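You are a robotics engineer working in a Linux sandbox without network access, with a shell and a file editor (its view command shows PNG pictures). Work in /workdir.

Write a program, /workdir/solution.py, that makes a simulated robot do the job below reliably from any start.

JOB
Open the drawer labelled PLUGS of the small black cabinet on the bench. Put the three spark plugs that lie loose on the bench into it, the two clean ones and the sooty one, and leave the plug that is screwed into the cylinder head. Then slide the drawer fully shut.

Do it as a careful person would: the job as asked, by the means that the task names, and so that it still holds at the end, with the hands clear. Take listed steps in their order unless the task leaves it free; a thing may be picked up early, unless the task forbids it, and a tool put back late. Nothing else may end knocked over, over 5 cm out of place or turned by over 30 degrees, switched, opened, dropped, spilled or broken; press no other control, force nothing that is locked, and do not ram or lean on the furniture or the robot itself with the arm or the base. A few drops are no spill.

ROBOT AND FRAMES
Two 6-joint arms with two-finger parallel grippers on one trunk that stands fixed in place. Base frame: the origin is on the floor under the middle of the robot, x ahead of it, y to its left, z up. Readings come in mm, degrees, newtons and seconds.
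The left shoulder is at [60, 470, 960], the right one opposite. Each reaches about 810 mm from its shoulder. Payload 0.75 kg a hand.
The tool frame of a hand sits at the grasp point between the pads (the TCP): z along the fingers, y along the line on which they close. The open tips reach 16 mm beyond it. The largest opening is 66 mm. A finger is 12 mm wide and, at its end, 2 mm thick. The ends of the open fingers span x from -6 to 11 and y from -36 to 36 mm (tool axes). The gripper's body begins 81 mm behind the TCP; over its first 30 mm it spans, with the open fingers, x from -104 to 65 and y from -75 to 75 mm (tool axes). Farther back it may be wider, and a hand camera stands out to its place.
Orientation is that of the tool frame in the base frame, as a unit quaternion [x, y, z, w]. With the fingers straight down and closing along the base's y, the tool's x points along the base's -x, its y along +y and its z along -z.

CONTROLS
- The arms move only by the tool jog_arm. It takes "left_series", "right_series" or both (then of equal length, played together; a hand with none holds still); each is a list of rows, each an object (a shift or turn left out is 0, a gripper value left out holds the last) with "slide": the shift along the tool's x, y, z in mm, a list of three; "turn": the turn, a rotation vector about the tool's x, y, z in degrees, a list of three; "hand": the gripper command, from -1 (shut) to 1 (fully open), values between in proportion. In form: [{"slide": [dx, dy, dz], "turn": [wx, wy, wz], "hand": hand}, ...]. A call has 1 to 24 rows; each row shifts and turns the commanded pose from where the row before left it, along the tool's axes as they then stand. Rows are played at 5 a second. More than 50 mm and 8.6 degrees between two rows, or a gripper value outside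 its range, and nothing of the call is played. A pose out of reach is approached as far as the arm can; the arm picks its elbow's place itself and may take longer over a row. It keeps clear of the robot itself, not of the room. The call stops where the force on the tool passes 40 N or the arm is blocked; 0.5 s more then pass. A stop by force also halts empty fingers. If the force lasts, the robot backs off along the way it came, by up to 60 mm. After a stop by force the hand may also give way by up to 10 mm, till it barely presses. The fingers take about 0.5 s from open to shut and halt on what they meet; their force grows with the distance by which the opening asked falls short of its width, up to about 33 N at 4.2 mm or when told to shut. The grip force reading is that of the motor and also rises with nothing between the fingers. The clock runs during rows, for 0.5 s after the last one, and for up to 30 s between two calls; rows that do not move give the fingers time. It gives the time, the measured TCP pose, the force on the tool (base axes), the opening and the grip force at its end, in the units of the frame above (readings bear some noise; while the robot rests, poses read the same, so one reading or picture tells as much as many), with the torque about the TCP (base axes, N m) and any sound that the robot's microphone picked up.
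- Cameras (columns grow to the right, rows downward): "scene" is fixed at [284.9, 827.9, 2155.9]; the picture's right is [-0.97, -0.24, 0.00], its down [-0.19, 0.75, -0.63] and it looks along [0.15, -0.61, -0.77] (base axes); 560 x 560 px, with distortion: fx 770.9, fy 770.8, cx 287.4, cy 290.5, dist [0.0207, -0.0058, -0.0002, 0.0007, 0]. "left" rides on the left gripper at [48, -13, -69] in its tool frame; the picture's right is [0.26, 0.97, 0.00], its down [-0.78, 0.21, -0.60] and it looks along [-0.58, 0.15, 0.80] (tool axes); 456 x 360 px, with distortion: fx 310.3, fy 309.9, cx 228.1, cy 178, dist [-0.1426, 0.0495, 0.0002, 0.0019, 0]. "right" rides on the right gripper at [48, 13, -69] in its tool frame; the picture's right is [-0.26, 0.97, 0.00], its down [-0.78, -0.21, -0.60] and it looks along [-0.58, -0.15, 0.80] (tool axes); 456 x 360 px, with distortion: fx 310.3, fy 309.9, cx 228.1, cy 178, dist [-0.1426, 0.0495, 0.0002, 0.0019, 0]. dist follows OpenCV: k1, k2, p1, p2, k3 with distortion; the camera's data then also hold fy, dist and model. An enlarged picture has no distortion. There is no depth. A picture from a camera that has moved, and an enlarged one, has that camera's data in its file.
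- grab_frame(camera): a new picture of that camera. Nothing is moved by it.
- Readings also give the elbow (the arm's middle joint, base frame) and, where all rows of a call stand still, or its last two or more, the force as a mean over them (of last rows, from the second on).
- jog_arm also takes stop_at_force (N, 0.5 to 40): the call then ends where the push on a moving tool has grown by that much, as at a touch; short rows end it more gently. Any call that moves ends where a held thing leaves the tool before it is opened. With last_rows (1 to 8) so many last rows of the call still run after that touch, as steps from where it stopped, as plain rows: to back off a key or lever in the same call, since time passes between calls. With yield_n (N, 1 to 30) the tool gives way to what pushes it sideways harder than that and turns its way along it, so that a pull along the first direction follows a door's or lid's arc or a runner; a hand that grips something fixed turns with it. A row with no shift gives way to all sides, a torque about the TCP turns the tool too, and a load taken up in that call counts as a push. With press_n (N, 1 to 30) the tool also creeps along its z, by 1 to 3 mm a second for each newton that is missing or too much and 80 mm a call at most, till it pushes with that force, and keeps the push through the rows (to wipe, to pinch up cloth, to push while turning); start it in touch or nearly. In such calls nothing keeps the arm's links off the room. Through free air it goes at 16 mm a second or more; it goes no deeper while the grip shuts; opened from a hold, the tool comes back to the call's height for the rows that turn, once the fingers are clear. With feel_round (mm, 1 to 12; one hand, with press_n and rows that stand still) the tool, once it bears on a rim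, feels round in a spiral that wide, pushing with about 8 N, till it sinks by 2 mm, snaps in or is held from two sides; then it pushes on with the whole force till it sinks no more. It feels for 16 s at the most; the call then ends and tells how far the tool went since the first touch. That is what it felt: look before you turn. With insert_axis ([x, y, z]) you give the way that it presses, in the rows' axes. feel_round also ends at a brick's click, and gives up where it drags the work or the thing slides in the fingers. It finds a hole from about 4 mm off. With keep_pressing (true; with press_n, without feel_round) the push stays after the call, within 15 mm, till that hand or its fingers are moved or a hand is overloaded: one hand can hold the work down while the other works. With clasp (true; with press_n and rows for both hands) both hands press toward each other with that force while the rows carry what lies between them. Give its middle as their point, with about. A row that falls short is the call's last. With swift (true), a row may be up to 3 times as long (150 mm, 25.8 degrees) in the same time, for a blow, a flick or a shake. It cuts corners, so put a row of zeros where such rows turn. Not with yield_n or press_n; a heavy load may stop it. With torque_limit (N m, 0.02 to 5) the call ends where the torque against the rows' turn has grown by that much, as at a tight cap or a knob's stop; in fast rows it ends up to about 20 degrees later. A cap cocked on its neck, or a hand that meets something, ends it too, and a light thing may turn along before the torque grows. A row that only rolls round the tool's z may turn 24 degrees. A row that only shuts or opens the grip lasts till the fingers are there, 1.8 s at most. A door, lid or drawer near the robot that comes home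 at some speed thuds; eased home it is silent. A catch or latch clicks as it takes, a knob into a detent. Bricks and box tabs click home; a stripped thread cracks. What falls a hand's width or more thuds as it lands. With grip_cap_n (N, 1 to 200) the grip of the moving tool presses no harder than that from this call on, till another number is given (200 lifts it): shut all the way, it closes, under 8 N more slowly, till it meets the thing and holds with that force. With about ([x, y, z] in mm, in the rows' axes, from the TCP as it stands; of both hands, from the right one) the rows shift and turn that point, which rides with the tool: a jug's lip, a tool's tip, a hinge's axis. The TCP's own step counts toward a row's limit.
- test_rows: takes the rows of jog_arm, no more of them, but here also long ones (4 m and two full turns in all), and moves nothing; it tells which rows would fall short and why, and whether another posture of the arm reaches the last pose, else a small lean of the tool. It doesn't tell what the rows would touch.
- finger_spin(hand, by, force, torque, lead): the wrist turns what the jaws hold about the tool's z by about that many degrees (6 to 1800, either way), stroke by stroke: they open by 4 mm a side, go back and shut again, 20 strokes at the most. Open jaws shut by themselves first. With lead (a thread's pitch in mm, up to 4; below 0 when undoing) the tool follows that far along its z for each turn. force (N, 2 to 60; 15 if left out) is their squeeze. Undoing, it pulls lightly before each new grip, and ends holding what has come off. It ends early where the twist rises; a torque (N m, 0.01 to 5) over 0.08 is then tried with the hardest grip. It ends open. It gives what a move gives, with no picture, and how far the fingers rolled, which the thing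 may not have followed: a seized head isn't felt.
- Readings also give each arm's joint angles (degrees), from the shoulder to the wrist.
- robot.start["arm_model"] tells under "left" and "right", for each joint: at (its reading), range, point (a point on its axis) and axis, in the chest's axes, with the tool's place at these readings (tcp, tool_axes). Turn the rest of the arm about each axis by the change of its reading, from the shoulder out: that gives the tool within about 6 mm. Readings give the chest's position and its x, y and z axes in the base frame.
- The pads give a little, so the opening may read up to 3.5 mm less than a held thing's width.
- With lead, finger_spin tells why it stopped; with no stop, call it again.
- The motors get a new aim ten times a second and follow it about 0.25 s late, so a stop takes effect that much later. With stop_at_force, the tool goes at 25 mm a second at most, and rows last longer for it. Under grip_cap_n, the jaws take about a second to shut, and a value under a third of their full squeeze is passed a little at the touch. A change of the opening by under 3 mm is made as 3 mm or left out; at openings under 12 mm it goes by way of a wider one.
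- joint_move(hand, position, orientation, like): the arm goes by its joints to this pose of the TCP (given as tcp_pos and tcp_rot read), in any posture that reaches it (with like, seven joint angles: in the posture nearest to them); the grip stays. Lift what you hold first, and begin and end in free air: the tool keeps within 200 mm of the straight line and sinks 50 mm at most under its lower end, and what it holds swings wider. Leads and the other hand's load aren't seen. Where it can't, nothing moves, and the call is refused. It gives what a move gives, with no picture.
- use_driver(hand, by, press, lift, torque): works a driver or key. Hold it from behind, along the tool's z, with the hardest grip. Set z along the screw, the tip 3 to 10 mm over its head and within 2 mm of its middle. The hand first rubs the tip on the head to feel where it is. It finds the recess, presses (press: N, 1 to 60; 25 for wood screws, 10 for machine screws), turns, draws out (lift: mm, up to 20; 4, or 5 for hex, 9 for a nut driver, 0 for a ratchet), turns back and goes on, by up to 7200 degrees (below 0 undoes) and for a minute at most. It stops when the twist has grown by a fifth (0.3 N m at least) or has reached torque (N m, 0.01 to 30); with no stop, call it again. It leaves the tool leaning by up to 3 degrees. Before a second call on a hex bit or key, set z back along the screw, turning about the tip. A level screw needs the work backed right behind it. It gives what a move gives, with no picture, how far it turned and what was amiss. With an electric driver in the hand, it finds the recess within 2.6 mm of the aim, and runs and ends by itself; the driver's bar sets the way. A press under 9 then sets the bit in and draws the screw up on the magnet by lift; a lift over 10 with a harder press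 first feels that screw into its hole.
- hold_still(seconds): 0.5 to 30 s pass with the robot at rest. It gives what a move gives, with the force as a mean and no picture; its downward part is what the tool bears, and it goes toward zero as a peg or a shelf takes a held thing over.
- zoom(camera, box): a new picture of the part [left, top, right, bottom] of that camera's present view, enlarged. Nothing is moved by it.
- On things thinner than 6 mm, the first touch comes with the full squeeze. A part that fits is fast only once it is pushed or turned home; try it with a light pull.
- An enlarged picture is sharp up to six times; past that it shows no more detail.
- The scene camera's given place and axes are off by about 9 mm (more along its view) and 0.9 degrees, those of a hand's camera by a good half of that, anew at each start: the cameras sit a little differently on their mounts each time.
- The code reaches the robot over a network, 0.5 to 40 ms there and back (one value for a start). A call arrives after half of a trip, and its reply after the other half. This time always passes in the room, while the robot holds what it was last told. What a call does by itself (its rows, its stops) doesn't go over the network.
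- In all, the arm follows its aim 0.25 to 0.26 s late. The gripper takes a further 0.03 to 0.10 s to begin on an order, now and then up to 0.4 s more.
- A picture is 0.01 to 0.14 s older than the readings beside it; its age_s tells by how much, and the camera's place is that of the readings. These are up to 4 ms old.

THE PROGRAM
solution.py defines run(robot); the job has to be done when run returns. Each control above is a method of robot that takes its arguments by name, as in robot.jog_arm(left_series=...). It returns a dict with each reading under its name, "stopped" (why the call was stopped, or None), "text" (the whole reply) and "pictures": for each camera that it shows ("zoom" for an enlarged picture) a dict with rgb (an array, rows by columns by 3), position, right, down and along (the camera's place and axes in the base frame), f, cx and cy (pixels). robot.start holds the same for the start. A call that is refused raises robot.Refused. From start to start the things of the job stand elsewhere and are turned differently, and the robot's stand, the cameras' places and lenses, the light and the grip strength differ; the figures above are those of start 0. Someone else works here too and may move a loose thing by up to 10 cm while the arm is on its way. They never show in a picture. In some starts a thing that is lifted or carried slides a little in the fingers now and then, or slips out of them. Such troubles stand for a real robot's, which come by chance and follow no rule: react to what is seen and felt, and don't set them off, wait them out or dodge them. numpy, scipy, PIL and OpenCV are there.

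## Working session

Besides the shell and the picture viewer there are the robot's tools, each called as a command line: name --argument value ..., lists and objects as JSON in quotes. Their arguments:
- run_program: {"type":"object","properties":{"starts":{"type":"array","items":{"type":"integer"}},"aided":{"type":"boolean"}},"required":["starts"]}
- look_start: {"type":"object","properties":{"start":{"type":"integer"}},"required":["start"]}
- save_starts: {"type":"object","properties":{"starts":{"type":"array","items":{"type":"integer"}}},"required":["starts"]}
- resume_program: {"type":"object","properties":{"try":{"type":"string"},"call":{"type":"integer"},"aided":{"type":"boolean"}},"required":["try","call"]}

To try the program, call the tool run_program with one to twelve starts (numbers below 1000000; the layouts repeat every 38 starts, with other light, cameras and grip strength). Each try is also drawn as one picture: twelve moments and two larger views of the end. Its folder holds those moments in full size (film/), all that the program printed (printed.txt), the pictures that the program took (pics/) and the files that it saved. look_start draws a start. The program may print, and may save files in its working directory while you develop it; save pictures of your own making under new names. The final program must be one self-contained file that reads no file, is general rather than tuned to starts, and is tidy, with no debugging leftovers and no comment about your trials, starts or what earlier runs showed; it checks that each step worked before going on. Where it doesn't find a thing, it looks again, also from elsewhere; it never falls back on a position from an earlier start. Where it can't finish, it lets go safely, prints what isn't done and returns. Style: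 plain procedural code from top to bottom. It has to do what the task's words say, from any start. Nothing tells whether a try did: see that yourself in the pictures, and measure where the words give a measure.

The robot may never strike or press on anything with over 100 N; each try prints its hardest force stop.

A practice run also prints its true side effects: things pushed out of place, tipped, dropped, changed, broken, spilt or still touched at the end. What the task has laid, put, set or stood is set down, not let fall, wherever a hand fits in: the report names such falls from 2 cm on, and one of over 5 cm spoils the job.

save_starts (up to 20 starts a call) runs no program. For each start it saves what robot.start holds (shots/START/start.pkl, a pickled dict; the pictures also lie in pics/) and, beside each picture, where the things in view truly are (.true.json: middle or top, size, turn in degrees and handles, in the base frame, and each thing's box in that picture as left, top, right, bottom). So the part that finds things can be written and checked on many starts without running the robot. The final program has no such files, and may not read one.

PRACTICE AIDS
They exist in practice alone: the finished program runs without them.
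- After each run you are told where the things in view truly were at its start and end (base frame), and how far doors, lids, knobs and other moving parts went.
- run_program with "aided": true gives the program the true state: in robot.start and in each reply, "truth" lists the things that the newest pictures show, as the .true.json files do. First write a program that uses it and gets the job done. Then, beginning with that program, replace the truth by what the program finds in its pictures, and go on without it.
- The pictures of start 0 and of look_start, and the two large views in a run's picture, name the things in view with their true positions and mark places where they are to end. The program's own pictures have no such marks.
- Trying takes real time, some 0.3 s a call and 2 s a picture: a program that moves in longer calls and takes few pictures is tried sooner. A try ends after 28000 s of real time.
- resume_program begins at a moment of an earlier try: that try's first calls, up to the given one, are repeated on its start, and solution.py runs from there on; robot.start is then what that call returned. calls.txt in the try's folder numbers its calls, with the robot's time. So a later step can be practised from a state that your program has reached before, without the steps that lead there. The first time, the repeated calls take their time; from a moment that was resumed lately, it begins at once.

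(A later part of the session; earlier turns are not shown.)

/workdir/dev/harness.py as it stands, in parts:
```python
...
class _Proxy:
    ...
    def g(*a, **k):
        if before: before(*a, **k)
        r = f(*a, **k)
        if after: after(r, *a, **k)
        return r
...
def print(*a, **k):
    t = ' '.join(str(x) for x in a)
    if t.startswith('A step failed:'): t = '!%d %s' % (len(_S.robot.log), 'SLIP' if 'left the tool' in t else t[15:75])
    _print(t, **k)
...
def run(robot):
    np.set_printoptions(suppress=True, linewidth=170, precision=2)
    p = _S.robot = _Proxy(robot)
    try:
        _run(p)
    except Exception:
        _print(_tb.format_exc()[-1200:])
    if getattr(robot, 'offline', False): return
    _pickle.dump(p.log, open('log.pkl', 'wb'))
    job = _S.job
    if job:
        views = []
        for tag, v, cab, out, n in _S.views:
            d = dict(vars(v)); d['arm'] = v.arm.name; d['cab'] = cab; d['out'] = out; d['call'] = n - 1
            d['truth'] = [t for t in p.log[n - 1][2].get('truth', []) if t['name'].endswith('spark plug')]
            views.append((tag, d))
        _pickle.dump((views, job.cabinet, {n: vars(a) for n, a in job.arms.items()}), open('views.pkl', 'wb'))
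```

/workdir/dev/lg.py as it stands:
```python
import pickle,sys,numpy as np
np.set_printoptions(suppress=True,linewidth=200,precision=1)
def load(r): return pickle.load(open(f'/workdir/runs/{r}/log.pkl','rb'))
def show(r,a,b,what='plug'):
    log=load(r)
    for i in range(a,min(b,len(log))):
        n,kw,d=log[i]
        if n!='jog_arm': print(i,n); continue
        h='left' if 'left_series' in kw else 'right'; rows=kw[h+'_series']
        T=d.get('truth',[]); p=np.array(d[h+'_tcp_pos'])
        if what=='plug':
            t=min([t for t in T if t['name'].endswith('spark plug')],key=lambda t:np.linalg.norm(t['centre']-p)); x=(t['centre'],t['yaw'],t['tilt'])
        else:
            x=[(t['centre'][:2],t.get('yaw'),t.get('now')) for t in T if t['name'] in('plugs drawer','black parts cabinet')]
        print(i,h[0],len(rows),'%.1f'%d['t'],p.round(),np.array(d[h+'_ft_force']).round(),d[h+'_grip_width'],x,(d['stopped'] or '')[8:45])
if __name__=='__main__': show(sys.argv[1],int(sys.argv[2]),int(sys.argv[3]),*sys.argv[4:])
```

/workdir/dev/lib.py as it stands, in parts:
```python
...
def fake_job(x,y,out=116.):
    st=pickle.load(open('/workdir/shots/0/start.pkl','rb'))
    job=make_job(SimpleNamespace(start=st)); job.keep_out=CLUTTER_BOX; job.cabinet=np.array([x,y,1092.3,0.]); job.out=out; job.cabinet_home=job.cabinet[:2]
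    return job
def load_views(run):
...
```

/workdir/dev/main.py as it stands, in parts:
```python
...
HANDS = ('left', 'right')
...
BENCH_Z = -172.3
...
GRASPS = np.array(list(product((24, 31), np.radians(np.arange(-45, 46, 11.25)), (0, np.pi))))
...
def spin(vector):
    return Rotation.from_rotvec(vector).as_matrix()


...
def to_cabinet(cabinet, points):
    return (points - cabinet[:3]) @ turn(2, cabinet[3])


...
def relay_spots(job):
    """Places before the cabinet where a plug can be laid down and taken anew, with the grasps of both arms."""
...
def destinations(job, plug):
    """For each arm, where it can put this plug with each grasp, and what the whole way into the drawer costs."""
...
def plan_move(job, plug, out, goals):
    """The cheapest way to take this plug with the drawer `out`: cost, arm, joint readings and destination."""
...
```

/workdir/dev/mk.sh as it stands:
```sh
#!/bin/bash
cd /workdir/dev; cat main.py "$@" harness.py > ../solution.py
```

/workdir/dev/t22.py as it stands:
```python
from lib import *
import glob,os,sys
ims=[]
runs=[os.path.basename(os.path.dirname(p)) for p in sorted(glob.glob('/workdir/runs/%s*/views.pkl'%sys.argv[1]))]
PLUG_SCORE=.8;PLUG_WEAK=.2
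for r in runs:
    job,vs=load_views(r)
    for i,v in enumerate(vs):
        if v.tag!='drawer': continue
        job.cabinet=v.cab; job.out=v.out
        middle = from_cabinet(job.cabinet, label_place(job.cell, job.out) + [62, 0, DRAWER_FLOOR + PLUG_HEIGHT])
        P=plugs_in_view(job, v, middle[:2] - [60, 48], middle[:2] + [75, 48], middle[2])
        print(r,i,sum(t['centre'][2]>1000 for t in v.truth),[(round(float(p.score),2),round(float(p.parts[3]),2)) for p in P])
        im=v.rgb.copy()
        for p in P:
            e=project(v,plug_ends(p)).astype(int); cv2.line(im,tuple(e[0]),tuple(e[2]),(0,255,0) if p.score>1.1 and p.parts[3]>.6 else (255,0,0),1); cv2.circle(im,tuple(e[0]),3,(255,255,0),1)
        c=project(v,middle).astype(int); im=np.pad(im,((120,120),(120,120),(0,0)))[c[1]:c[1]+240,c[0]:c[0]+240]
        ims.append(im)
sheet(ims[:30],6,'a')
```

```bash
cd /workdir/dev && cat t10.py; ls ../shots | wc -l; cat > t13.py <<'E'
from lib import *
for x,y,py in ((575,116,-200),(575,-84,250),(625,-84,250),(575,-134,250),(625,-134,250),(575,-34,250),(575,-184,250)):
    job=fake_job(x,y); job.inside=[]; job.spots=relay_spots(job)
    p=SimpleNamespace(place=np.array([x-60.,py,929.5]),yaw=1.); job.plugs=[p]
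    goals=destinations(job,p)
    print('==',x,y)
    for a in HANDS: print(a,np.array([g.cost for g in goals[a][:36]]).reshape(2,9,2).min((0,2)).round(0))
    for k in range(4):
        m=plan_move(job,p,116,destinations(job,p))
        print('  ',m.arm.name,'total %.1f pick %.1f'%(m.cost,m.cost-m.goal.cost),(GRASPS[m.goal.kind]*[1,57.3,57.3]).round(),m.goal.final,m.goal.place.round(),round(np.degrees(m.goal.yaw)))
        if m.goal.final: break
        p.place,p.yaw=m.goal.place,m.goal.yaw
E
time python t13.py
```

```text
from lib import *
import time,json,glob
cache={}
def getjob(x,y):
    if (x,y) not in cache:
        job=fake_job(x,y); job.inside=[]; t=time.time(); job.spots=relay_spots(job); t1=time.time()
        cache[x,y]=job
        seq=[]
        for k in range(3):
            poses=drawer_poses(job,116); 
            best=min((p for a in job.arms.values() for p in drawer_puts(job,a,116,poses)),key=lambda p:p.cost)
            seq.append('%.1f (%d,%d,%d)'%(best.cost,*(best.place-job.cabinet[:3]+[116,0,0])[:2],np.degrees(best.yaw))); job.inside.append(best)
        job.inside=[]
        print('== cabinet',x,y,'spots %.1fs'%(t1-t),'puts %.1fs'%((time.time()-t1)/3),len(poses[0]),seq)
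    return cache[x,y]
for k in range(38):
    st=pickle.load(open(f'/workdir/shots/{k}/start.pkl','rb'))
    T={}
    for f in glob.glob(f'/workdir/shots/{k}/**/*.true.json',recursive=True):
        d=json.load(open(f))
        for t in (d if isinstance(d,list) else d.get('things',d)): T[(t['name'],tuple(np.round(t['centre'])))]=t
    D=[t for t in T.values() if t['name']=='plugs drawer']
    if not D: print(k,'no drawer'); continue
    job=getjob(round(D[0]['centre'][0]-70),round(D[0]['centre'][1]))
    job.plugs=[SimpleNamespace(place=np.array(t['centre'])-13*heading(np.radians(t['yaw'])),yaw=np.radians(t['yaw'])) for t in T.values() if t['name'] in('spark plug','sooty spark plug')]
    o=[]
    for p in job.plugs:
        goals=destinations(job,[x for x in job.plugs if x is not p])
        m=plan_move(job,p,116,goals); m0=plan_move(job,p,0,goals)
        o.append('%s%s %4.1f/%4.1f'%(m.arm.name[0],'D' if m.goal.final else 'r',m.cost,m0.cost))
    print(k,job.cabinet[:2],' | '.join(o))
40
== 575 116
left [inf  7.  7.  6.  6. 11. inf inf 14.]
right [inf inf inf inf inf inf inf inf inf]
   right total 33.7 pick 2.0 [ 24. -45.   0.] False [469.  -4. 930.] 0
   left total 12.3 pick 4.8 [ 24. -34.   0.] True [ 513.  116. 1072.] 0
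== 575 -84
left [inf inf inf inf inf inf inf inf inf]
right [inf  9.  8.  8.  9. 17. inf inf inf]
   left total 44.2 pick 1.1 [ 24. -34.   0.] False [469.  36. 930.] 0
   right total 24.3 pick 7.4 [ 24. -34. 180.] True [ 526.  -84. 1072.] 0
== 625 -84
left [inf inf inf inf inf inf inf inf inf]
right [inf 14. 11. 11. 20. inf inf inf inf]
   left total 59.9 pick 2.3 [31. 11.  0.] False [540.  80. 930.] 202
   right total 40.1 pick 5.7 [ 31.  45. 180.] False [ 534. -234.  930.] 248
   right total 13.4 pick 2.1 [ 31. -11.   0.] True [ 563.  -68. 1072.] 10
== 575 -134
left [inf inf inf inf inf inf inf inf inf]
right [inf  6.  6.  4.  5. 10. 17. inf 13.]
   left total 32.6 pick 2.0 [ 24. -45.   0.] False [469. -14. 930.] 0
   right total 8.8 pick 2.7 [ 24. -34.   0.] True [ 513. -134. 1072.] 0
== 625 -134
left [inf inf inf inf inf inf inf inf inf]
right [inf  9.  8.  8. 10. 24. inf inf inf]
   left total 45.3 pick 2.0 [ 24. -45.   0.] False [519. -14. 930.] 0
   right total 17.9 pick 6.6 [ 31. -34. 180.] True [ 563. -118. 1072.] 10
== 575 -34
left [inf inf 20. 32. inf inf inf inf inf]
right [inf 14. 11. 11. 16. inf inf inf inf]
   left total 20.7 pick 0.5 [ 31. -23.   0.] True [ 534.  -25. 1072.] 290
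== 575 -184
left [inf inf inf inf inf inf inf inf inf]
right [inf  6.  5.  3.  4.  7. 11. 12.  6.]
   left total 27.9 pick 0.5 [ 24. -23. 180.] False [484. 106. 930.] 248
   right total 8.5 pick 2.0 [ 24.  45. 180.] True [ 537. -166. 1072.] 190
real	1m5.278s
user	1m5.907s
sys	0m0.904s
```

run_program --starts '[2,3,4,6,7,12]' --aided true

```text
start 2: the program ran to its end; ended at 574 s after 255 calls; force stops 0; side effects: none; picture: runs/018_start2/film.png
truly, at the start (base frame, mm): plugs drawer middle [645.0, -84.0, 1073.0], slid to 0.0 (shut 0.0, open 121.0); spark plug middle [463.0, -251.0, 930.0], turned -3.0 degrees; sooty spark plug middle [494.0, 256.0, 930.0], turned 107.0 degrees; spark plug middle [591.0, 30.0, 930.0], turned -36.0 degrees; nuts drawer middle [645.0, -296.0, 1073.0], slid to 0.0 (shut 0.0, open 121.0); needles drawer middle [645.0, -295.0, 1009.0], slid to 0.0 (shut 0.0, open 121.0); gaskets drawer middle [645.0, -295.0, 945.0], slid to 0.0 (shut 0.0, open 121.0); screwdriver middle [690.0, 426.0, 931.0], turned -90.0 degrees
truly, at the end (base frame, mm): plugs drawer middle [651.0, -83.0, 1073.0], slid to 0.0 (shut 0.0, open 121.0); sooty spark plug middle [652.0, -100.0, 1072.0], turned 10.0 degrees; nuts drawer middle [647.0, -295.0, 1073.0], slid to 0.0 (shut 0.0, open 121.0); needles drawer middle [647.0, -295.0, 1009.0], slid to 0.0 (shut 0.0, open 121.0); gaskets drawer middle [647.0, -295.0, 945.0], slid to 0.0 (shut 0.0, open 121.0); fuses drawer middle [649.0, -189.0, 1073.0], slid to 0.0 (shut 0.0, open 121.0)
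truly, parts that move: plugs drawer slides from 0 (shut) to 121 (open) mm: 0 at the start, 0 to 117.5 on the way, 0 at the end; nuts drawer slides from 0 (shut) to 121 (open) mm: 0 at the start, 0 to 0 on the way, 0 at the end; needles drawer slides from 0 (shut) to 121 (open) mm: 0 at the start, 0 to 0 on the way, 0 at the end; gaskets drawer slides from 0 (shut) to 121 (open) mm: 0 at the start, 0 to 0 on the way, 0 at the end; fuses drawer slides from 0 (shut) to 121 (open) mm: 0 at the start, 0 to 0 on the way, 0 at the end; clips drawer slides from 0 (shut) to 121 (open) mm: 0 at the start, 0 to 0 on the way, 0 at the end; springs drawer slides from 0 (shut) to 121 (open) mm: 0 at the start, 0 to 0 on the way, 0 at the end; floats drawer slides from 0 (shut) to 121 (open) mm: 0 at the start, 0 to 0 on the way, 0 at the end
[ 575.  -86. 1093.]
52 l [  8 122] 319 c46 [-106  120] !55 a plug is not where it was
61 l [-78 150] 326 c42 [-106  120] ok
79 l [-79 327] 108 c62 [-84  40] ok
104 r [-83  24] 171 c29 [ -84 -280] !115 the fingers missed the ceramic
121 r [-82  10] 182 c28 [ -84 -280] ok
out 118.4 [-1.  0.]
163 r [-112  116] 3 c21 IN ok seen 1
180 r [-124 -167] 356 c12 IN ok seen 2
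204 r [ -81 -279] 181 c11 IN ok seen 3
out 0.3 [6. 2.]

start 3: the program ran to its end; ended at 493 s after 219 calls; force stops 0; side effects: none; picture: runs/018_start3/film.png
truly, at the start (base frame, mm): plugs drawer middle [645.0, -34.0, 1073.0], slid to 0.0 (shut 0.0, open 121.0); spark plug middle [508.0, -288.0, 930.0], turned -96.0 degrees; sooty spark plug middle [490.0, 78.0, 930.0], turned -48.0 degrees; spark plug middle [509.0, 163.0, 930.0], turned -172.0 degrees; nuts drawer middle [645.0, -246.0, 1073.0], slid to 0.0 (shut 0.0, open 121.0); needles drawer middle [645.0, -245.0, 1009.0], slid to 0.0 (shut 0.0, open 121.0); additive bottle cap middle [740.0, -480.0, 1129.0], turned -90.0 degrees
truly, at the end (base frame, mm): plugs drawer middle [645.0, -33.0, 1073.0], slid to -0.0 (shut 0.0, open 121.0); nuts drawer middle [645.0, -245.0, 1073.0], slid to 0.0 (shut 0.0, open 121.0); needles drawer middle [645.0, -245.0, 1009.0], slid to 0.0 (shut 0.0, open 121.0); additive bottle cap middle [740.0, -480.0, 1129.0], turned -90.0 degrees
truly, parts that move: plugs drawer slides from 0 (shut) to 121 (open) mm: 0 at the start, 0 to 114.8 on the way, -0 at the end; nuts drawer slides from 0 (shut) to 121 (open) mm: 0 at the start, 0 to 0 on the way, 0 at the end; needles drawer slides from 0 (shut) to 121 (open) mm: 0 at the start, 0 to 0 on the way, 0 at the end; fuses drawer slides from 0 (shut) to 121 (open) mm: 0 at the start, 0 to 0 on the way, 0 at the end; clips drawer slides from 0 (shut) to 121 (open) mm: 0 at the start, 0 to 0 on the way, 0 at the end; springs drawer slides from 0 (shut) to 121 (open) mm: 0 at the start, 0 to 0 on the way, 0 at the end; floats drawer slides from 0 (shut) to 121 (open) mm: 0 at the start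, 0 to 0 on the way, 0 at the end; gaskets drawer slides from 0 (shut) to 121 (open) mm: 0 at the start, 0 to 0 on the way, 0 at the end
[ 576.  -32. 1092.]
out 114.2 [-4. -2.]
72 l [-49 204] 193 c28 IN ok seen 1
96 l [-88 126] 311 c27 IN ok seen 1
125 r [ -68 -240] 267 c36 IN ok seen 2
seen 2
out 0.0 [1. 0.]

start 4: the program ran to its end; ended at 628 s after 276 calls; force stops 0; side effects: none; picture: runs/018_start4/film.png
truly, at the start (base frame, mm): plugs drawer middle [695.0, -84.0, 1073.0], slid to 0.0 (shut 0.0, open 121.0); spark plug middle [550.0, -328.0, 930.0], turned 118.0 degrees; sooty spark plug middle [639.0, 278.0, 930.0], turned 177.0 degrees; spark plug middle [527.0, 169.0, 930.0], turned -176.0 degrees; nuts drawer middle [695.0, -296.0, 1073.0], slid to 0.0 (shut 0.0, open 121.0)
truly, at the end (base frame, mm): plugs drawer middle [698.0, -82.0, 1073.0], slid to 0.0 (shut 0.0, open 121.0); spark plug middle [689.0, -81.0, 1072.0], turned -3.0 degrees; sooty spark plug middle [699.0, -50.0, 1072.0], turned -14.0 degrees; spark plug middle [696.0, -110.0, 1072.0], turned 13.0 degrees; nuts drawer middle [695.0, -294.0, 1073.0], slid to 0.0 (shut 0.0, open 121.0)
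truly, parts that move: plugs drawer slides from 0 (shut) to 121 (open) mm: 0 at the start, 0 to 117.4 on the way, 0 at the end; nuts drawer slides from 0 (shut) to 121 (open) mm: 0 at the start, 0 to 0 on the way, 0 at the end; fuses drawer slides from 0 (shut) to 121 (open) mm: 0 at the start, 0 to 0 on the way, 0 at the end; clips drawer slides from 0 (shut) to 121 (open) mm: 0 at the start, 0 to 0 on the way, 0 at the end; springs drawer slides from 0 (shut) to 121 (open) mm: 0 at the start, 0 to 0 on the way, 0 at the end; needles drawer slides from 0 (shut) to 121 (open) mm: 0 at the start, 0 to 0 on the way, 0 at the end; floats drawer slides from 0 (shut) to 121 (open) mm: 0 at the start, 0 to 0 on the way, 0 at the end; jets drawer slides from 0 (shut) to 121 (open) mm: 0 at the start, 0 to 0 on the way, 0 at the end
[ 632.  -84. 1091.]
46 l [-87 256] 190 c58 [-85 164] ok
70 l [-80 148] 167 c57 [-84 120] ok
91 r [-83 118] 176 c48 [ -62 -392] ok
112 l [ 24 362] 181 c67 [-85 164] ok
132 r [-84 166] 207 c47 [ -85 -124] ok
out 118.9 [-3. -0.]
176 r [ -72 -254] 119 c21 IN ok seen 1
199 r [ -81 -119] 158 c20 IN ok seen 2
229 r [ -65 -387] 230 c20 IN ok seen 3
out 0.2 [4. 2.]

start 6: the program ran to its end; ended at 436 s after 173 calls; force stops 0; side effects: none; picture: runs/018_start6/film.png
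truly, at the start (base frame, mm): plugs drawer middle [645.0, 116.0, 1073.0], slid to 0.0 (shut 0.0, open 121.0); spark plug middle [590.0, -256.0, 930.0], turned -5.0 degrees; sooty spark plug middle [587.0, 313.0, 930.0], turned 84.0 degrees; spark plug middle [454.0, 328.0, 930.0], turned -125.0 degrees
truly, at the end (base frame, mm): plugs drawer middle [649.0, 118.0, 1073.0], slid to 0.4 (shut 0.0, open 121.0)
truly, parts that move: plugs drawer slides from 0 (shut) to 121 (open) mm: 0 at the start, 0 to 118.2 on the way, 0.4 at the end; nuts drawer slides from 0 (shut) to 121 (open) mm: -0 at the start, -0 to -0 on the way, 0 at the end; needles drawer slides from 0 (shut) to 121 (open) mm: 0 at the start, 0 to 0 on the way, 0 at the end; fuses drawer slides from 0 (shut) to 121 (open) mm: 0 at the start, 0 to 0 on the way, 0 at the end; gaskets drawer slides from 0 (shut) to 121 (open) mm: 0 at the start, 0 to 0 on the way, 0 at the end; clips drawer slides from 0 (shut) to 121 (open) mm: 0 at the start, 0 to 0 on the way, 0 at the end; floats drawer slides from 0 (shut) to 121 (open) mm: 0 at the start, 0 to 0 on the way, 0 at the end; springs drawer slides from 0 (shut) to 121 (open) mm: 0 at the start, 0 to 0 on the way, 0 at the end
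[ 575.  118. 1095.]
51 r [   6 -369] 354 c35 [-106 -120] ok
out 117.6 [-1.  1.]
89 l [-105 -120] 358 c11 IN ok seen 1
108 l [  9 183] 83 c12 IN ok seen 2
130 l [-118  219] 237 c13 IN ok seen 3
out 0.8 [5. 3.]

start 7: the program ran to its end; ended at 747 s after 321 calls; force stops 0; side effects: plug good on the floor; picture: runs/018_start7/film.png
truly, at the start (base frame, mm): plugs drawer middle [645.0, -84.0, 1073.0], slid to 0.0 (shut 0.0, open 121.0); spark plug middle [489.0, -302.0, 930.0], turned -62.0 degrees; sooty spark plug middle [464.0, 130.0, 930.0], turned -10.0 degrees; spark plug middle [634.0, 154.0, 930.0], turned 84.0 degrees; nuts drawer middle [645.0, -296.0, 1073.0], slid to 0.0 (shut 0.0, open 121.0); needles drawer middle [645.0, -295.0, 1009.0], slid to 0.0 (shut 0.0, open 121.0); gaskets drawer middle [645.0, -295.0, 945.0], slid to 0.0 (shut 0.0, open 121.0); additive bottle cap middle [740.0, -530.0, 1129.0], turned -90.0 degrees
truly, at the end (base frame, mm): plugs drawer middle [649.0, -83.0, 1073.0], slid to 0.0 (shut 0.0, open 121.0); spark plug middle [646.0, -72.0, 10.0], turned 127.0 degrees; nuts drawer middle [647.0, -295.0, 1073.0], slid to 0.0 (shut 0.0, open 121.0); needles drawer middle [647.0, -295.0, 1009.0], slid to 0.0 (shut 0.0, open 121.0); gaskets drawer middle [647.0, -295.0, 945.0], slid to 0.0 (shut 0.0, open 121.0); additive bottle cap middle [740.0, -530.0, 1129.0], turned -90.0 degrees
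truly, parts that move: plugs drawer slides from 0 (shut) to 121 (open) mm: 0 at the start, 0 to 116.2 on the way, 0 at the end; nuts drawer slides from 0 (shut) to 121 (open) mm: 0 at the start, 0 to 0 on the way, 0 at the end; needles drawer slides from 0 (shut) to 121 (open) mm: 0 at the start, 0 to 0 on the way, 0 at the end; gaskets drawer slides from 0 (shut) to 121 (open) mm: 0 at the start, 0 to 0 on the way, 0 at the end; fuses drawer slides from 0 (shut) to 121 (open) mm: 0 at the start, 0 to 0 on the way, 0 at the end; clips drawer slides from 0 (shut) to 121 (open) mm: 0 at the start, 0 to 0 on the way, 0 at the end; springs drawer slides from 0 (shut) to 121 (open) mm: 0 at the start, 0 to 0 on the way, 0 at the end; floats drawer slides from 0 (shut) to 121 (open) mm: 0 at the start, 0 to 0 on the way, 0 at the end
[ 575.  -78. 1095.]
46 l [-125  215] 350 c47 [-85 164] ok
73 r [-84 162] 202 c36 [ -60 -356] ok
95 l [ 55 224] 81 c71 [-84  80] !106 SLIP
114 l [ 41 266] 89 c61 [-84  80] ok
143 r [-84  79] 179 c41 [-85 -76] ok
out 117.1 [-2. -1.]
188 r [-81 -73] 206 c23 IN ok seen 1
209 r [ -91 -208] 297 c19 IN !219 SLIP
244 r [ -58 -354] 203 c12 IN ok seen 2
seen 2
out 0.2 [4. 1.]
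Not done: only 2 of 3 plugs are in the drawer.

start 12: the program ran to its end; ended at 394 s after 166 calls; force stops 0; side effects: none; picture: runs/018_start12/film.png
truly, at the start (base frame, mm): plugs drawer middle [645.0, -34.0, 1073.0], slid to 0.0 (shut 0.0, open 121.0); spark plug middle [453.0, -323.0, 930.0], turned -77.0 degrees; sooty spark plug middle [459.0, 65.0, 930.0], turned -102.0 degrees; spark plug middle [503.0, 214.0, 930.0], turned 48.0 degrees; nuts drawer middle [645.0, -246.0, 1073.0], slid to -0.0 (shut 0.0, open 121.0); needles drawer middle [645.0, -245.0, 1009.0], slid to 0.0 (shut 0.0, open 121.0); additive bottle cap middle [740.0, -480.0, 1129.0], turned -90.0 degrees
truly, at the end (base frame, mm): plugs drawer middle [648.0, -33.0, 1073.0], slid to 0.0 (shut 0.0, open 121.0); spark plug middle [628.0, -47.0, 1072.0], turned -26.0 degrees; nuts drawer middle [646.0, -245.0, 1073.0], slid to 0.0 (shut 0.0, open 121.0); additive bottle cap middle [740.0, -480.0, 1129.0], turned -90.0 degrees; needles drawer middle [646.0, -245.0, 1009.0], slid to 0.0 (shut 0.0, open 121.0)
truly, parts that move: plugs drawer slides from 0 (shut) to 121 (open) mm: 0 at the start, 0 to 117.8 on the way, 0 at the end; nuts drawer slides from 0 (shut) to 121 (open) mm: -0 at the start, -0 to -0 on the way, 0 at the end; needles drawer slides from 0 (shut) to 121 (open) mm: 0 at the start, 0 to 0 on the way, 0 at the end; fuses drawer slides from 0 (shut) to 121 (open) mm: 0 at the start, 0 to 0 on the way, 0 at the end; springs drawer slides from 0 (shut) to 121 (open) mm: 0 at the start, 0 to 0 on the way, 0 at the end; gaskets drawer slides from 0 (shut) to 121 (open) mm: 0 at the start, 0 to 0 on the way, 0 at the end; jets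 drawer slides from 0 (shut) to 121 (open) mm: 0 at the start, 0 to 0 on the way, 0 at the end; clips drawer slides from 0 (shut) to 121 (open) mm: 0 at the start, 0 to 0 on the way, 0 at the end
[ 578.  -36. 1093.]
out 117.7 [-1. -1.]
73 l [-112  113] 257 c30 IN ok seen 0
100 l [-79 242] 44 c28 IN ok seen 1
120 r [-128 -278] 286 c27 IN ok seen 3
out 0.0 [3. 1.]
```

```bash
cd /workdir/dev && python lg.py 018_start7 100 108; python lg.py 018_start7 213 224; sed -n '1,3p;215,222p' ../runs/018_start7/calls.txt | cut -c1-250
```

```text
1 3.8 s jog_arm
2 3.8 s grab_frame
3 7.4 s jog_arm
215 535.9 s jog_arm
216 537.2 s jog_arm
217 540.2 s jog_arm
218 542.4 s jog_arm
219 543.9 s hold_still
220 545.3 s jog_arm
221 546.6 s jog_arm
222 548.5 s jog_armTraceback (most recent call last):
  File "/workdir/dev/lg.py", line 16, in <module>
    if __name__=='__main__': show(sys.argv[1],int(sys.argv[2]),int(sys.argv[3]),*sys.argv[4:])
                             ~~~~^^^^^^^^^^^^^^^^^^^^^^^^^^^^^^^^^^^^^^^^^^^^^^^^^^^^^^^^^^^^^
  File "/workdir/dev/lg.py", line 5, in show
    log=load(r)
  File "/workdir/dev/lg.py", line 3, in load
    def load(r): return pickle.load(open(f'/workdir/runs/{r}/log.pkl','rb'))
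                                    ~~~~^^^^^^^^^^^^^^^^^^^^^^^^^^^^^^^^^^^
FileNotFoundError: [Errno 2] No such file or directory: '/workdir/runs/018_start7/log.pkl'
Traceback (most recent call last):
  File "/workdir/dev/lg.py", line 16, in <module>
    if __name__=='__main__': show(sys.argv[1],int(sys.argv[2]),int(sys.argv[3]),*sys.argv[4:])
                             ~~~~^^^^^^^^^^^^^^^^^^^^^^^^^^^^^^^^^^^^^^^^^^^^^^^^^^^^^^^^^^^^^
  File "/workdir/dev/lg.py", line 5, in show
    log=load(r)
  File "/workdir/dev/lg.py", line 3, in load
    def load(r): return pickle.load(open(f'/workdir/runs/{r}/log.pkl','rb'))
                                    ~~~~^^^^^^^^^^^^^^^^^^^^^^^^^^^^^^^^^^^
FileNotFoundError: [Errno 2] No such file or directory: '/workdir/runs/018_start7/log.pkl'
```

```bash
cd /workdir/dev && sed -i 's/^PLUG_SCORE.*//; s/(round(float(p.score),2),round(float(p.parts\[3\]),2))/round(float(p.score),2)/; s/ if p.score>1.1 and p.parts\[3\]>.6 else (255,0,0)//' t22.py && python t22.py '018_start[13]*'
```

```text
Traceback (most recent call last):
  File "/workdir/dev/t22.py", line 19, in <module>
    sheet(ims[:30],6,'a')
    ~~~~~^^^^^^^^^^^^^^^^
  File "/workdir/dev/lib.py", line 5, in sheet
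    ims=[i[:,:,::-1] for i in ims]; ims+= [ims[0]*0]*(-len(ims)%cols)
                                           ~~~^^^
IndexError: list index out of range
```

View /workdir/tmp/a.png

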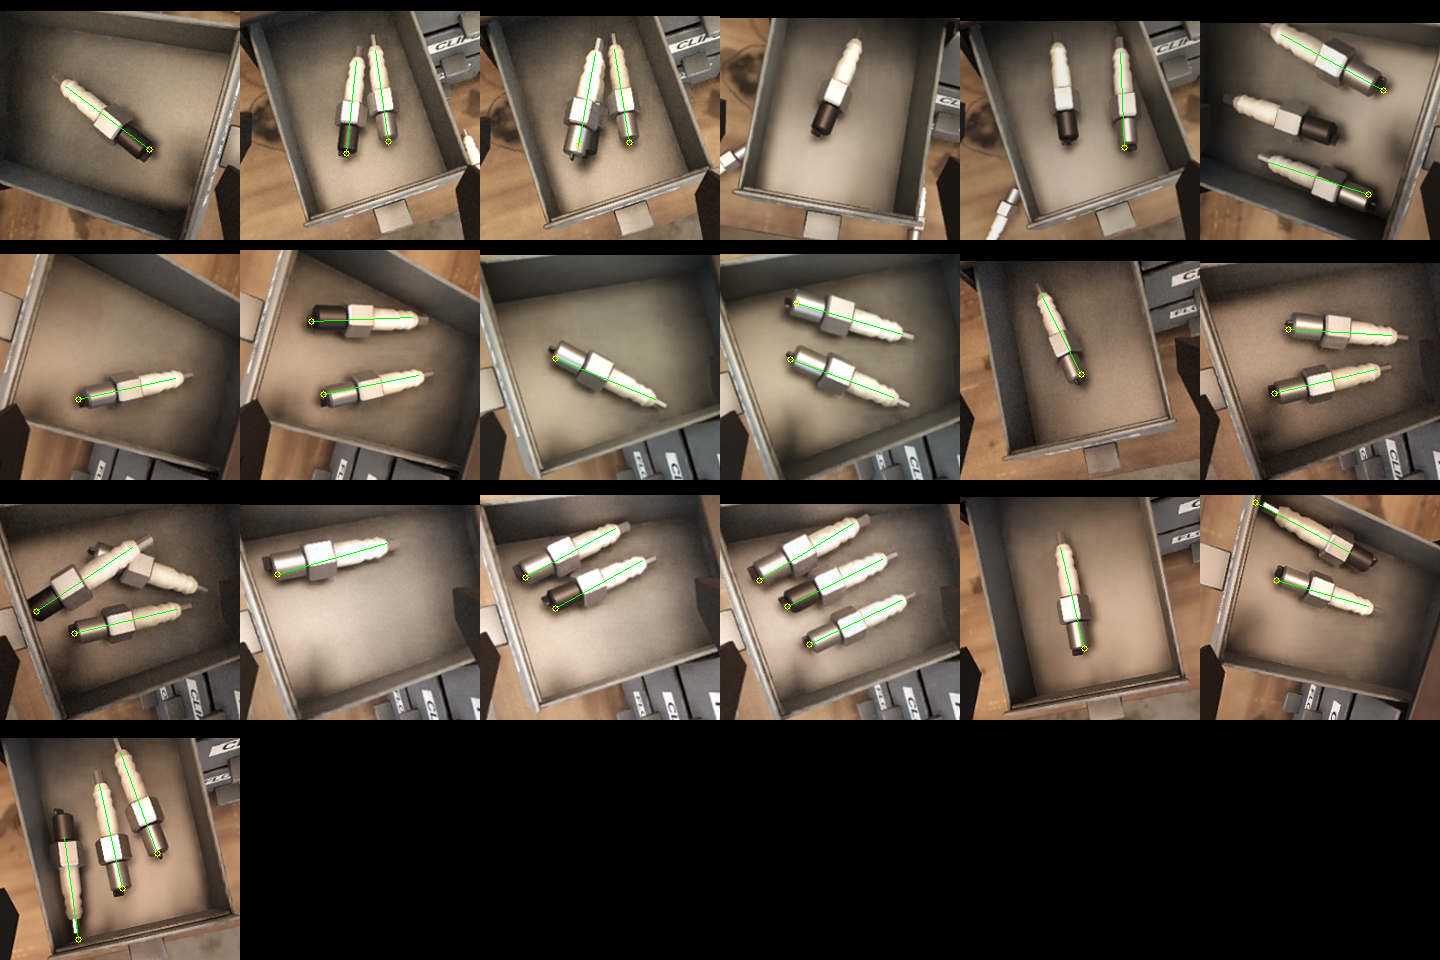

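```bash
cd /workdir/dev && sed -i "s/if getattr(robot, 'offline', False): return/if type(robot).__name__ == 'Fake': return/" harness.py && ./mk.sh; ls ../runs/018_start7 ../runs/018_start7/film; ls ../runs/018_start7/pics | tr '\n' ' ' | cut -c1-1500
```

```text
../runs/018_start7:
calls.txt
film
film.png
pics
printed.txt
solution.py

../runs/018_start7/film:
00_0s.png
01_29s.png
02_70s.png
03_97s.png
04_132s.png
05_182s.png
06_242s.png
07_303s.png
08_378s.png
09_472s.png
10_624s.png
11_747s.png
000_left.json 000_left.png 000_right.json 000_right.png 000_scene.json 000_scene.png 002_right.json 002_right.png 006_left.json 006_left.png 010_left.json 010_left.png 013_left.json 013_left.png 019_left.json 019_left.png 021_left.json 021_left.png 024_left.json 024_left.png 026_left.json 026_left.png 030_right.json 030_right.png 035_right.json 035_right.png 039_right.json 039_right.png 043_right.json 043_right.png 047_right.json 047_right.png 050_right.json 050_right.png 053_right.json 053_right.png 057_right.json 057_right.png 061_left.json 061_left.png 066_left.json 066_left.png 093_right.json 093_right.png 098_right.json 098_right.png 120_left.json 120_left.png 126_left.json 126_left.png 140_left.json 140_left.png 142_left.json 142_left.png 148_left.json 148_left.png 175_right.json 175_right.png 182_right.json 182_right.png 219_right.json 219_right.png 222_right.json 222_right.png 225_right.json 225_right.png 228_right.json 228_right.png 245_right.json 245_right.png 247_right.json 247_right.png 252_right.json 252_right.png 263_right.json 263_right.png 265_right.json 265_right.png 268_right.json 268_right.png 270_right.json 270_right.png 274_left.json 274_left.png 276_left.json 276_left.png 278_left.json 278_left.png 280_left.json 280_left.png 285_right.json 285_right.png 290_right.json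 290_right.png 311_right.json 311_right.png 313_right.json 313_right.png 315_right.json 315_right.png 318_right.json 318_right.png 320_right.json 320_right.png 323_right.json 323_right.png 3
```

run_program --starts '[7,12]' --aided true

```text
start 7: the program ran to its end; ended at 747 s after 319 calls; force stops 0; side effects: none; picture: runs/019_start7/film.png
truly, at the start (base frame, mm): plugs drawer middle [645.0, -84.0, 1073.0], slid to 0.0 (shut 0.0, open 121.0); spark plug middle [489.0, -302.0, 930.0], turned -62.0 degrees; sooty spark plug middle [464.0, 130.0, 930.0], turned -10.0 degrees; spark plug middle [634.0, 154.0, 930.0], turned 84.0 degrees; nuts drawer middle [645.0, -296.0, 1073.0], slid to 0.0 (shut 0.0, open 121.0); needles drawer middle [645.0, -295.0, 1009.0], slid to 0.0 (shut 0.0, open 121.0); gaskets drawer middle [645.0, -295.0, 945.0], slid to 0.0 (shut 0.0, open 121.0); additive bottle cap middle [740.0, -530.0, 1129.0], turned -90.0 degrees
truly, at the end (base frame, mm): plugs drawer middle [648.0, -84.0, 1073.0], slid to 0.8 (shut 0.0, open 121.0); nuts drawer middle [647.0, -296.0, 1073.0], slid to 0.0 (shut 0.0, open 121.0); needles drawer middle [647.0, -296.0, 1009.0], slid to 0.0 (shut 0.0, open 121.0); gaskets drawer middle [647.0, -296.0, 945.0], slid to 0.0 (shut 0.0, open 121.0); additive bottle cap middle [740.0, -530.0, 1129.0], turned -90.0 degrees
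truly, parts that move: plugs drawer slides from 0 (shut) to 121 (open) mm: 0 at the start, 0 to 117 on the way, 0.8 at the end; nuts drawer slides from 0 (shut) to 121 (open) mm: 0 at the start, 0 to 0 on the way, 0 at the end; needles drawer slides from 0 (shut) to 121 (open) mm: 0 at the start, 0 to 0 on the way, 0 at the end; gaskets drawer slides from 0 (shut) to 121 (open) mm: 0 at the start, 0 to 0 on the way, 0 at the end; fuses drawer slides from 0 (shut) to 121 (open) mm: 0 at the start, 0 to 0 on the way, 0 at the end; clips drawer slides from 0 (shut) to 121 (open) mm: 0 at the start, 0 to 0 on the way, 0 at the end; springs drawer slides from 0 (shut) to 121 (open) mm: 0 at the start, 0 to 0 on the way, 0 at the end; floats drawer slides from 0 (shut) to 121 (open) mm: 0 at the start, 0 to 0 on the way, 0 at the end
[ 575.  -78. 1094.]
46 l [-125  215] 350 c47 [-85 164] !55 SLIP
62 l [-119  211] 347 c48 [-85 164] ok
86 r [-80 164] 201 c37 [ -60 -356] ok
108 l [ 55 224] 80 c71 [-84  80] ok
137 r [-81  78] 176 c42 [-85 -76] ok
out 117.3 [-3. -1.]
182 r [-81 -72] 203 c24 IN ok seen 1
203 r [ -92 -208] 301 c20 IN ok seen 2
222 r [ -57 -354] 201 c18 IN ok seen 2
seen 3
out 0.9 [4. 1.]

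start 12: the program ran to its end; ended at 479 s after 215 calls; force stops 0; side effects: none; picture: runs/019_start12/film.png
truly, at the start (base frame, mm): plugs drawer middle [645.0, -34.0, 1073.0], slid to 0.0 (shut 0.0, open 121.0); spark plug middle [453.0, -323.0, 930.0], turned -77.0 degrees; sooty spark plug middle [459.0, 65.0, 930.0], turned -102.0 degrees; spark plug middle [503.0, 214.0, 930.0], turned 48.0 degrees; nuts drawer middle [645.0, -246.0, 1073.0], slid to -0.0 (shut 0.0, open 121.0); needles drawer middle [645.0, -245.0, 1009.0], slid to 0.0 (shut 0.0, open 121.0); additive bottle cap middle [740.0, -480.0, 1129.0], turned -90.0 degrees
truly, at the end (base frame, mm): plugs drawer middle [649.0, -33.0, 1073.0], slid to 0.0 (shut 0.0, open 121.0); nuts drawer middle [647.0, -245.0, 1073.0], slid to 0.0 (shut 0.0, open 121.0); additive bottle cap middle [740.0, -480.0, 1129.0], turned -90.0 degrees; needles drawer middle [647.0, -245.0, 1009.0], slid to 0.0 (shut 0.0, open 121.0)
truly, parts that move: plugs drawer slides from 0 (shut) to 121 (open) mm: 0 at the start, 0 to 116.2 on the way, 0 at the end; nuts drawer slides from 0 (shut) to 121 (open) mm: -0 at the start, -0 to -0 on the way, 0 at the end; needles drawer slides from 0 (shut) to 121 (open) mm: 0 at the start, 0 to 0 on the way, 0 at the end; fuses drawer slides from 0 (shut) to 121 (open) mm: 0 at the start, 0 to 0 on the way, 0 at the end; springs drawer slides from 0 (shut) to 121 (open) mm: 0 at the start, 0 to 0 on the way, 0 at the end; gaskets drawer slides from 0 (shut) to 121 (open) mm: 0 at the start, 0 to 0 on the way, 0 at the end; jets drawer slides from 0 (shut) to 121 (open) mm: 0 at the start, 0 to 0 on the way, 0 at the end; clips drawer slides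 from 0 (shut) to 121 (open) mm: 0 at the start, 0 to 0 on the way, 0 at the end
[ 578.  -35. 1093.]
out 116.4 [-2. -1.]
73 l [-110  113] 257 c30 IN ok seen 0
102 l [-78 243] 44 c28 IN ok seen 1
124 r [-130 -277] 286 c26 IN ok seen 1
seen 1
out -0.1 [4. 1.]
```

```bash
cd /workdir/dev && cat > t25.py <<'E'
"""commanded TCP paths while carrying, in the cabinet frame"""
from lib import *
from lg import load
r=sys.argv[1]; log=load(r); job,_=load_views(r)
held=False
for i,(n,kw,d) in enumerate(log):
    if n!='jog_arm': continue
    h='left' if 'left_series' in kw else 'right'; rows=kw[h+'_series']
    prev=[e for e in log[:i] if h+'_tcp_pos' in e[2]][-1][2]
    if 8<prev[h+'_grip_width']<14 and prev[h+'_gripper_force']>5 and len(rows)>4:
        p=np.array(prev[h+'_tcp_pos']);R=Rotation.from_quat(prev[h+'_tcp_rot']).as_matrix();P=[p]
        for row in rows:
            p=p+R@row.get('slide',[0,0,0]);R=R@spin(np.radians(row.get('turn',[0,0,0])));P.append(p)
        P=to_cabinet(job.cabinet,np.array(P))-[0,0,BENCH_Z]
        print(i,h[0],len(rows),' '.join('%d,%d,%d'%tuple(x) for x in P[::max(len(P)//6,1)]),'STOP' if d['stopped'] else '')
E
python t25.py 019_start7; python t22.py '019*'
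```

```text
54 l 8 -103,204,18 -103,203,32 -104,203,45 -104,203,56 -105,203,66 -105,203,76 -105,203,86 -106,204,96 -106,204,96 STOP
75 l 9 -98,198,19 -98,198,32 -98,198,45 -98,198,46 -99,198,56 -99,199,66 -99,199,76 -100,199,87 -100,199,97 -100,199,97 
76 l 24 -100,199,74 -101,192,69 -102,184,70 -104,177,71 -105,170,72 -106,163,74 -108,156,75 
77 l 6 -107,159,79 -108,157,79 -108,156,80 -109,154,80 -109,152,81 -109,152,81 -109,152,81 
78 l 8 -109,152,81 -108,151,72 -108,150,64 -107,149,55 -107,150,45 -108,150,35 -108,150,25 -108,150,15 -108,150,15 
80 l 5 -108,149,31 -108,150,27 -108,150,24 -108,150,21 -108,150,21 -108,150,21 
95 r 9 -119,151,18 -119,151,29 -119,150,40 -119,150,51 -119,149,61 -120,149,70 -120,149,80 -120,149,90 -120,148,100 -120,148,100 
96 r 24 -118,150,71 -106,95,112 -109,28,165 -128,-37,212 -114,-101,186 -111,-177,158 -120,-249,132 
97 r 9 -119,-251,138 -123,-269,131 -116,-280,114 -110,-297,103 -105,-315,93 -100,-333,83 -97,-351,73 -95,-369,63 -95,-369,63 -95,-369,63 
98 r 11 -96,-372,71 -96,-367,62 -96,-367,52 -97,-367,42 -97,-367,32 -97,-366,22 
117 l 9 57,251,23 56,252,33 56,252,43 55,253,53 55,253,63 55,253,73 54,253,83 54,254,93 54,254,104 54,254,104 
118 l 24 56,252,76 42,232,78 22,210,90 2,190,104 -17,172,120 -32,158,122 -45,142,97 
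119 l 17 -47,143,124 -60,128,111 -74,114,100 -88,100,91 -103,86,83 -118,72,76 
122 l 8 -119,75,73 -119,74,64 -119,73,55 -119,72,46 -119,73,36 -119,73,26 -119,73,15 -119,74,5 -119,74,5 
148 r 9 -122,84,20 -122,83,34 -123,82,48 -123,82,49 -123,81,59 -123,81,69 -123,81,79 -123,80,89 -124,80,99 -124,80,99 
149 r 16 -122,80,75 -118,72,77 -115,54,81 -117,33,85 -124,9,87 -120,-18,83 -119,-54,77 -121,-89,72 -121,-89,72 
151 r 9 -123,-91,74 -122,-91,66 -122,-91,58 -121,-91,50 -121,-91,40 -121,-91,40 -122,-91,30 -122,-91,20 -122,-91,9 -122,-91,9 
153 r 5 -122,-91,24 -122,-91,20 -123,-91,15 -123,-91,14 -123,-91,14 -123,-91,14 
189 r 8 -116,-97,13 -116,-96,27 -117,-96,41 -119,-97,51 -121,-98,60 -123,-99,70 -125,-100,80 -127,-100,90 -127,-100,90 
190 r 24 -129,-100,68 -127,-162,79 -137,-239,103 -117,-225,118 -99,-212,147 -83,-200,177 -70,-189,208 
191 r 21 -75,-192,223 -67,-186,247 -62,-179,271 -57,-174,295 -54,-154,306 -56,-96,286 -65,-37,262 -71,-17,254 
193 r 13 -67,-13,256 -72,-18,271 -73,-19,265 -72,-18,254 -72,-17,244 -72,-17,233 -71,-16,223 
195 r 5 -70,-14,204 -70,-14,200 -70,-13,197 -70,-13,194 -70,-13,194 -70,-13,194 
209 r 12 -82,-236,18 -84,-232,44 -87,-231,56 -90,-230,67 -93,-229,79 -96,-229,90 -96,-228,91 
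210 r 24 -94,-230,73 -109,-231,120 -87,-171,161 -81,-106,218 -76,-67,244 -55,-43,239 -46,-21,237 
212 r 12 -53,-18,256 -57,-23,269 -56,-22,260 -56,-21,249 -56,-20,237 -56,-19,226 -56,-19,222 
214 r 6 -54,-16,204 -53,-16,201 -52,-17,197 -51,-17,194 -51,-17,193 -51,-17,193 -51,-17,193 
230 r 14 -92,-372,16 -90,-372,39 -90,-372,50 -91,-372,60 -91,-373,70 -91,-373,80 -92,-373,89 -92,-373,90 
231 r 24 -91,-371,72 -105,-305,107 -102,-251,130 -74,-186,169 -64,-116,211 -64,-73,234 -63,-49,241 
232 r 6 -71,-49,256 -72,-43,258 -72,-37,260 -73,-30,262 -73,-24,264 -73,-24,264 -73,-24,264 
233 r 12 -73,-23,262 -75,-31,272 -74,-30,262 -74,-30,250 -73,-29,239 -73,-29,228 -73,-29,223 
240 r 7 -70,-22,209 -72,-23,213 -73,-24,216 -74,-26,219 -74,-26,217 -74,-26,214 -74,-26,214 -74,-26,214 
019_start12 4 1 []
019_start12 7 2 [1.38]
019_start12 10 3 [1.29]
019_start12 29 3 [1.21]
019_start7 15 1 [1.49]
019_start7 18 2 [1.54, 1.29]
019_start7 21 3 [1.54, 1.53]
019_start7 22 3 [1.42, 1.41]
019_start7 41 3 [1.48, 1.44, 1.32]
```

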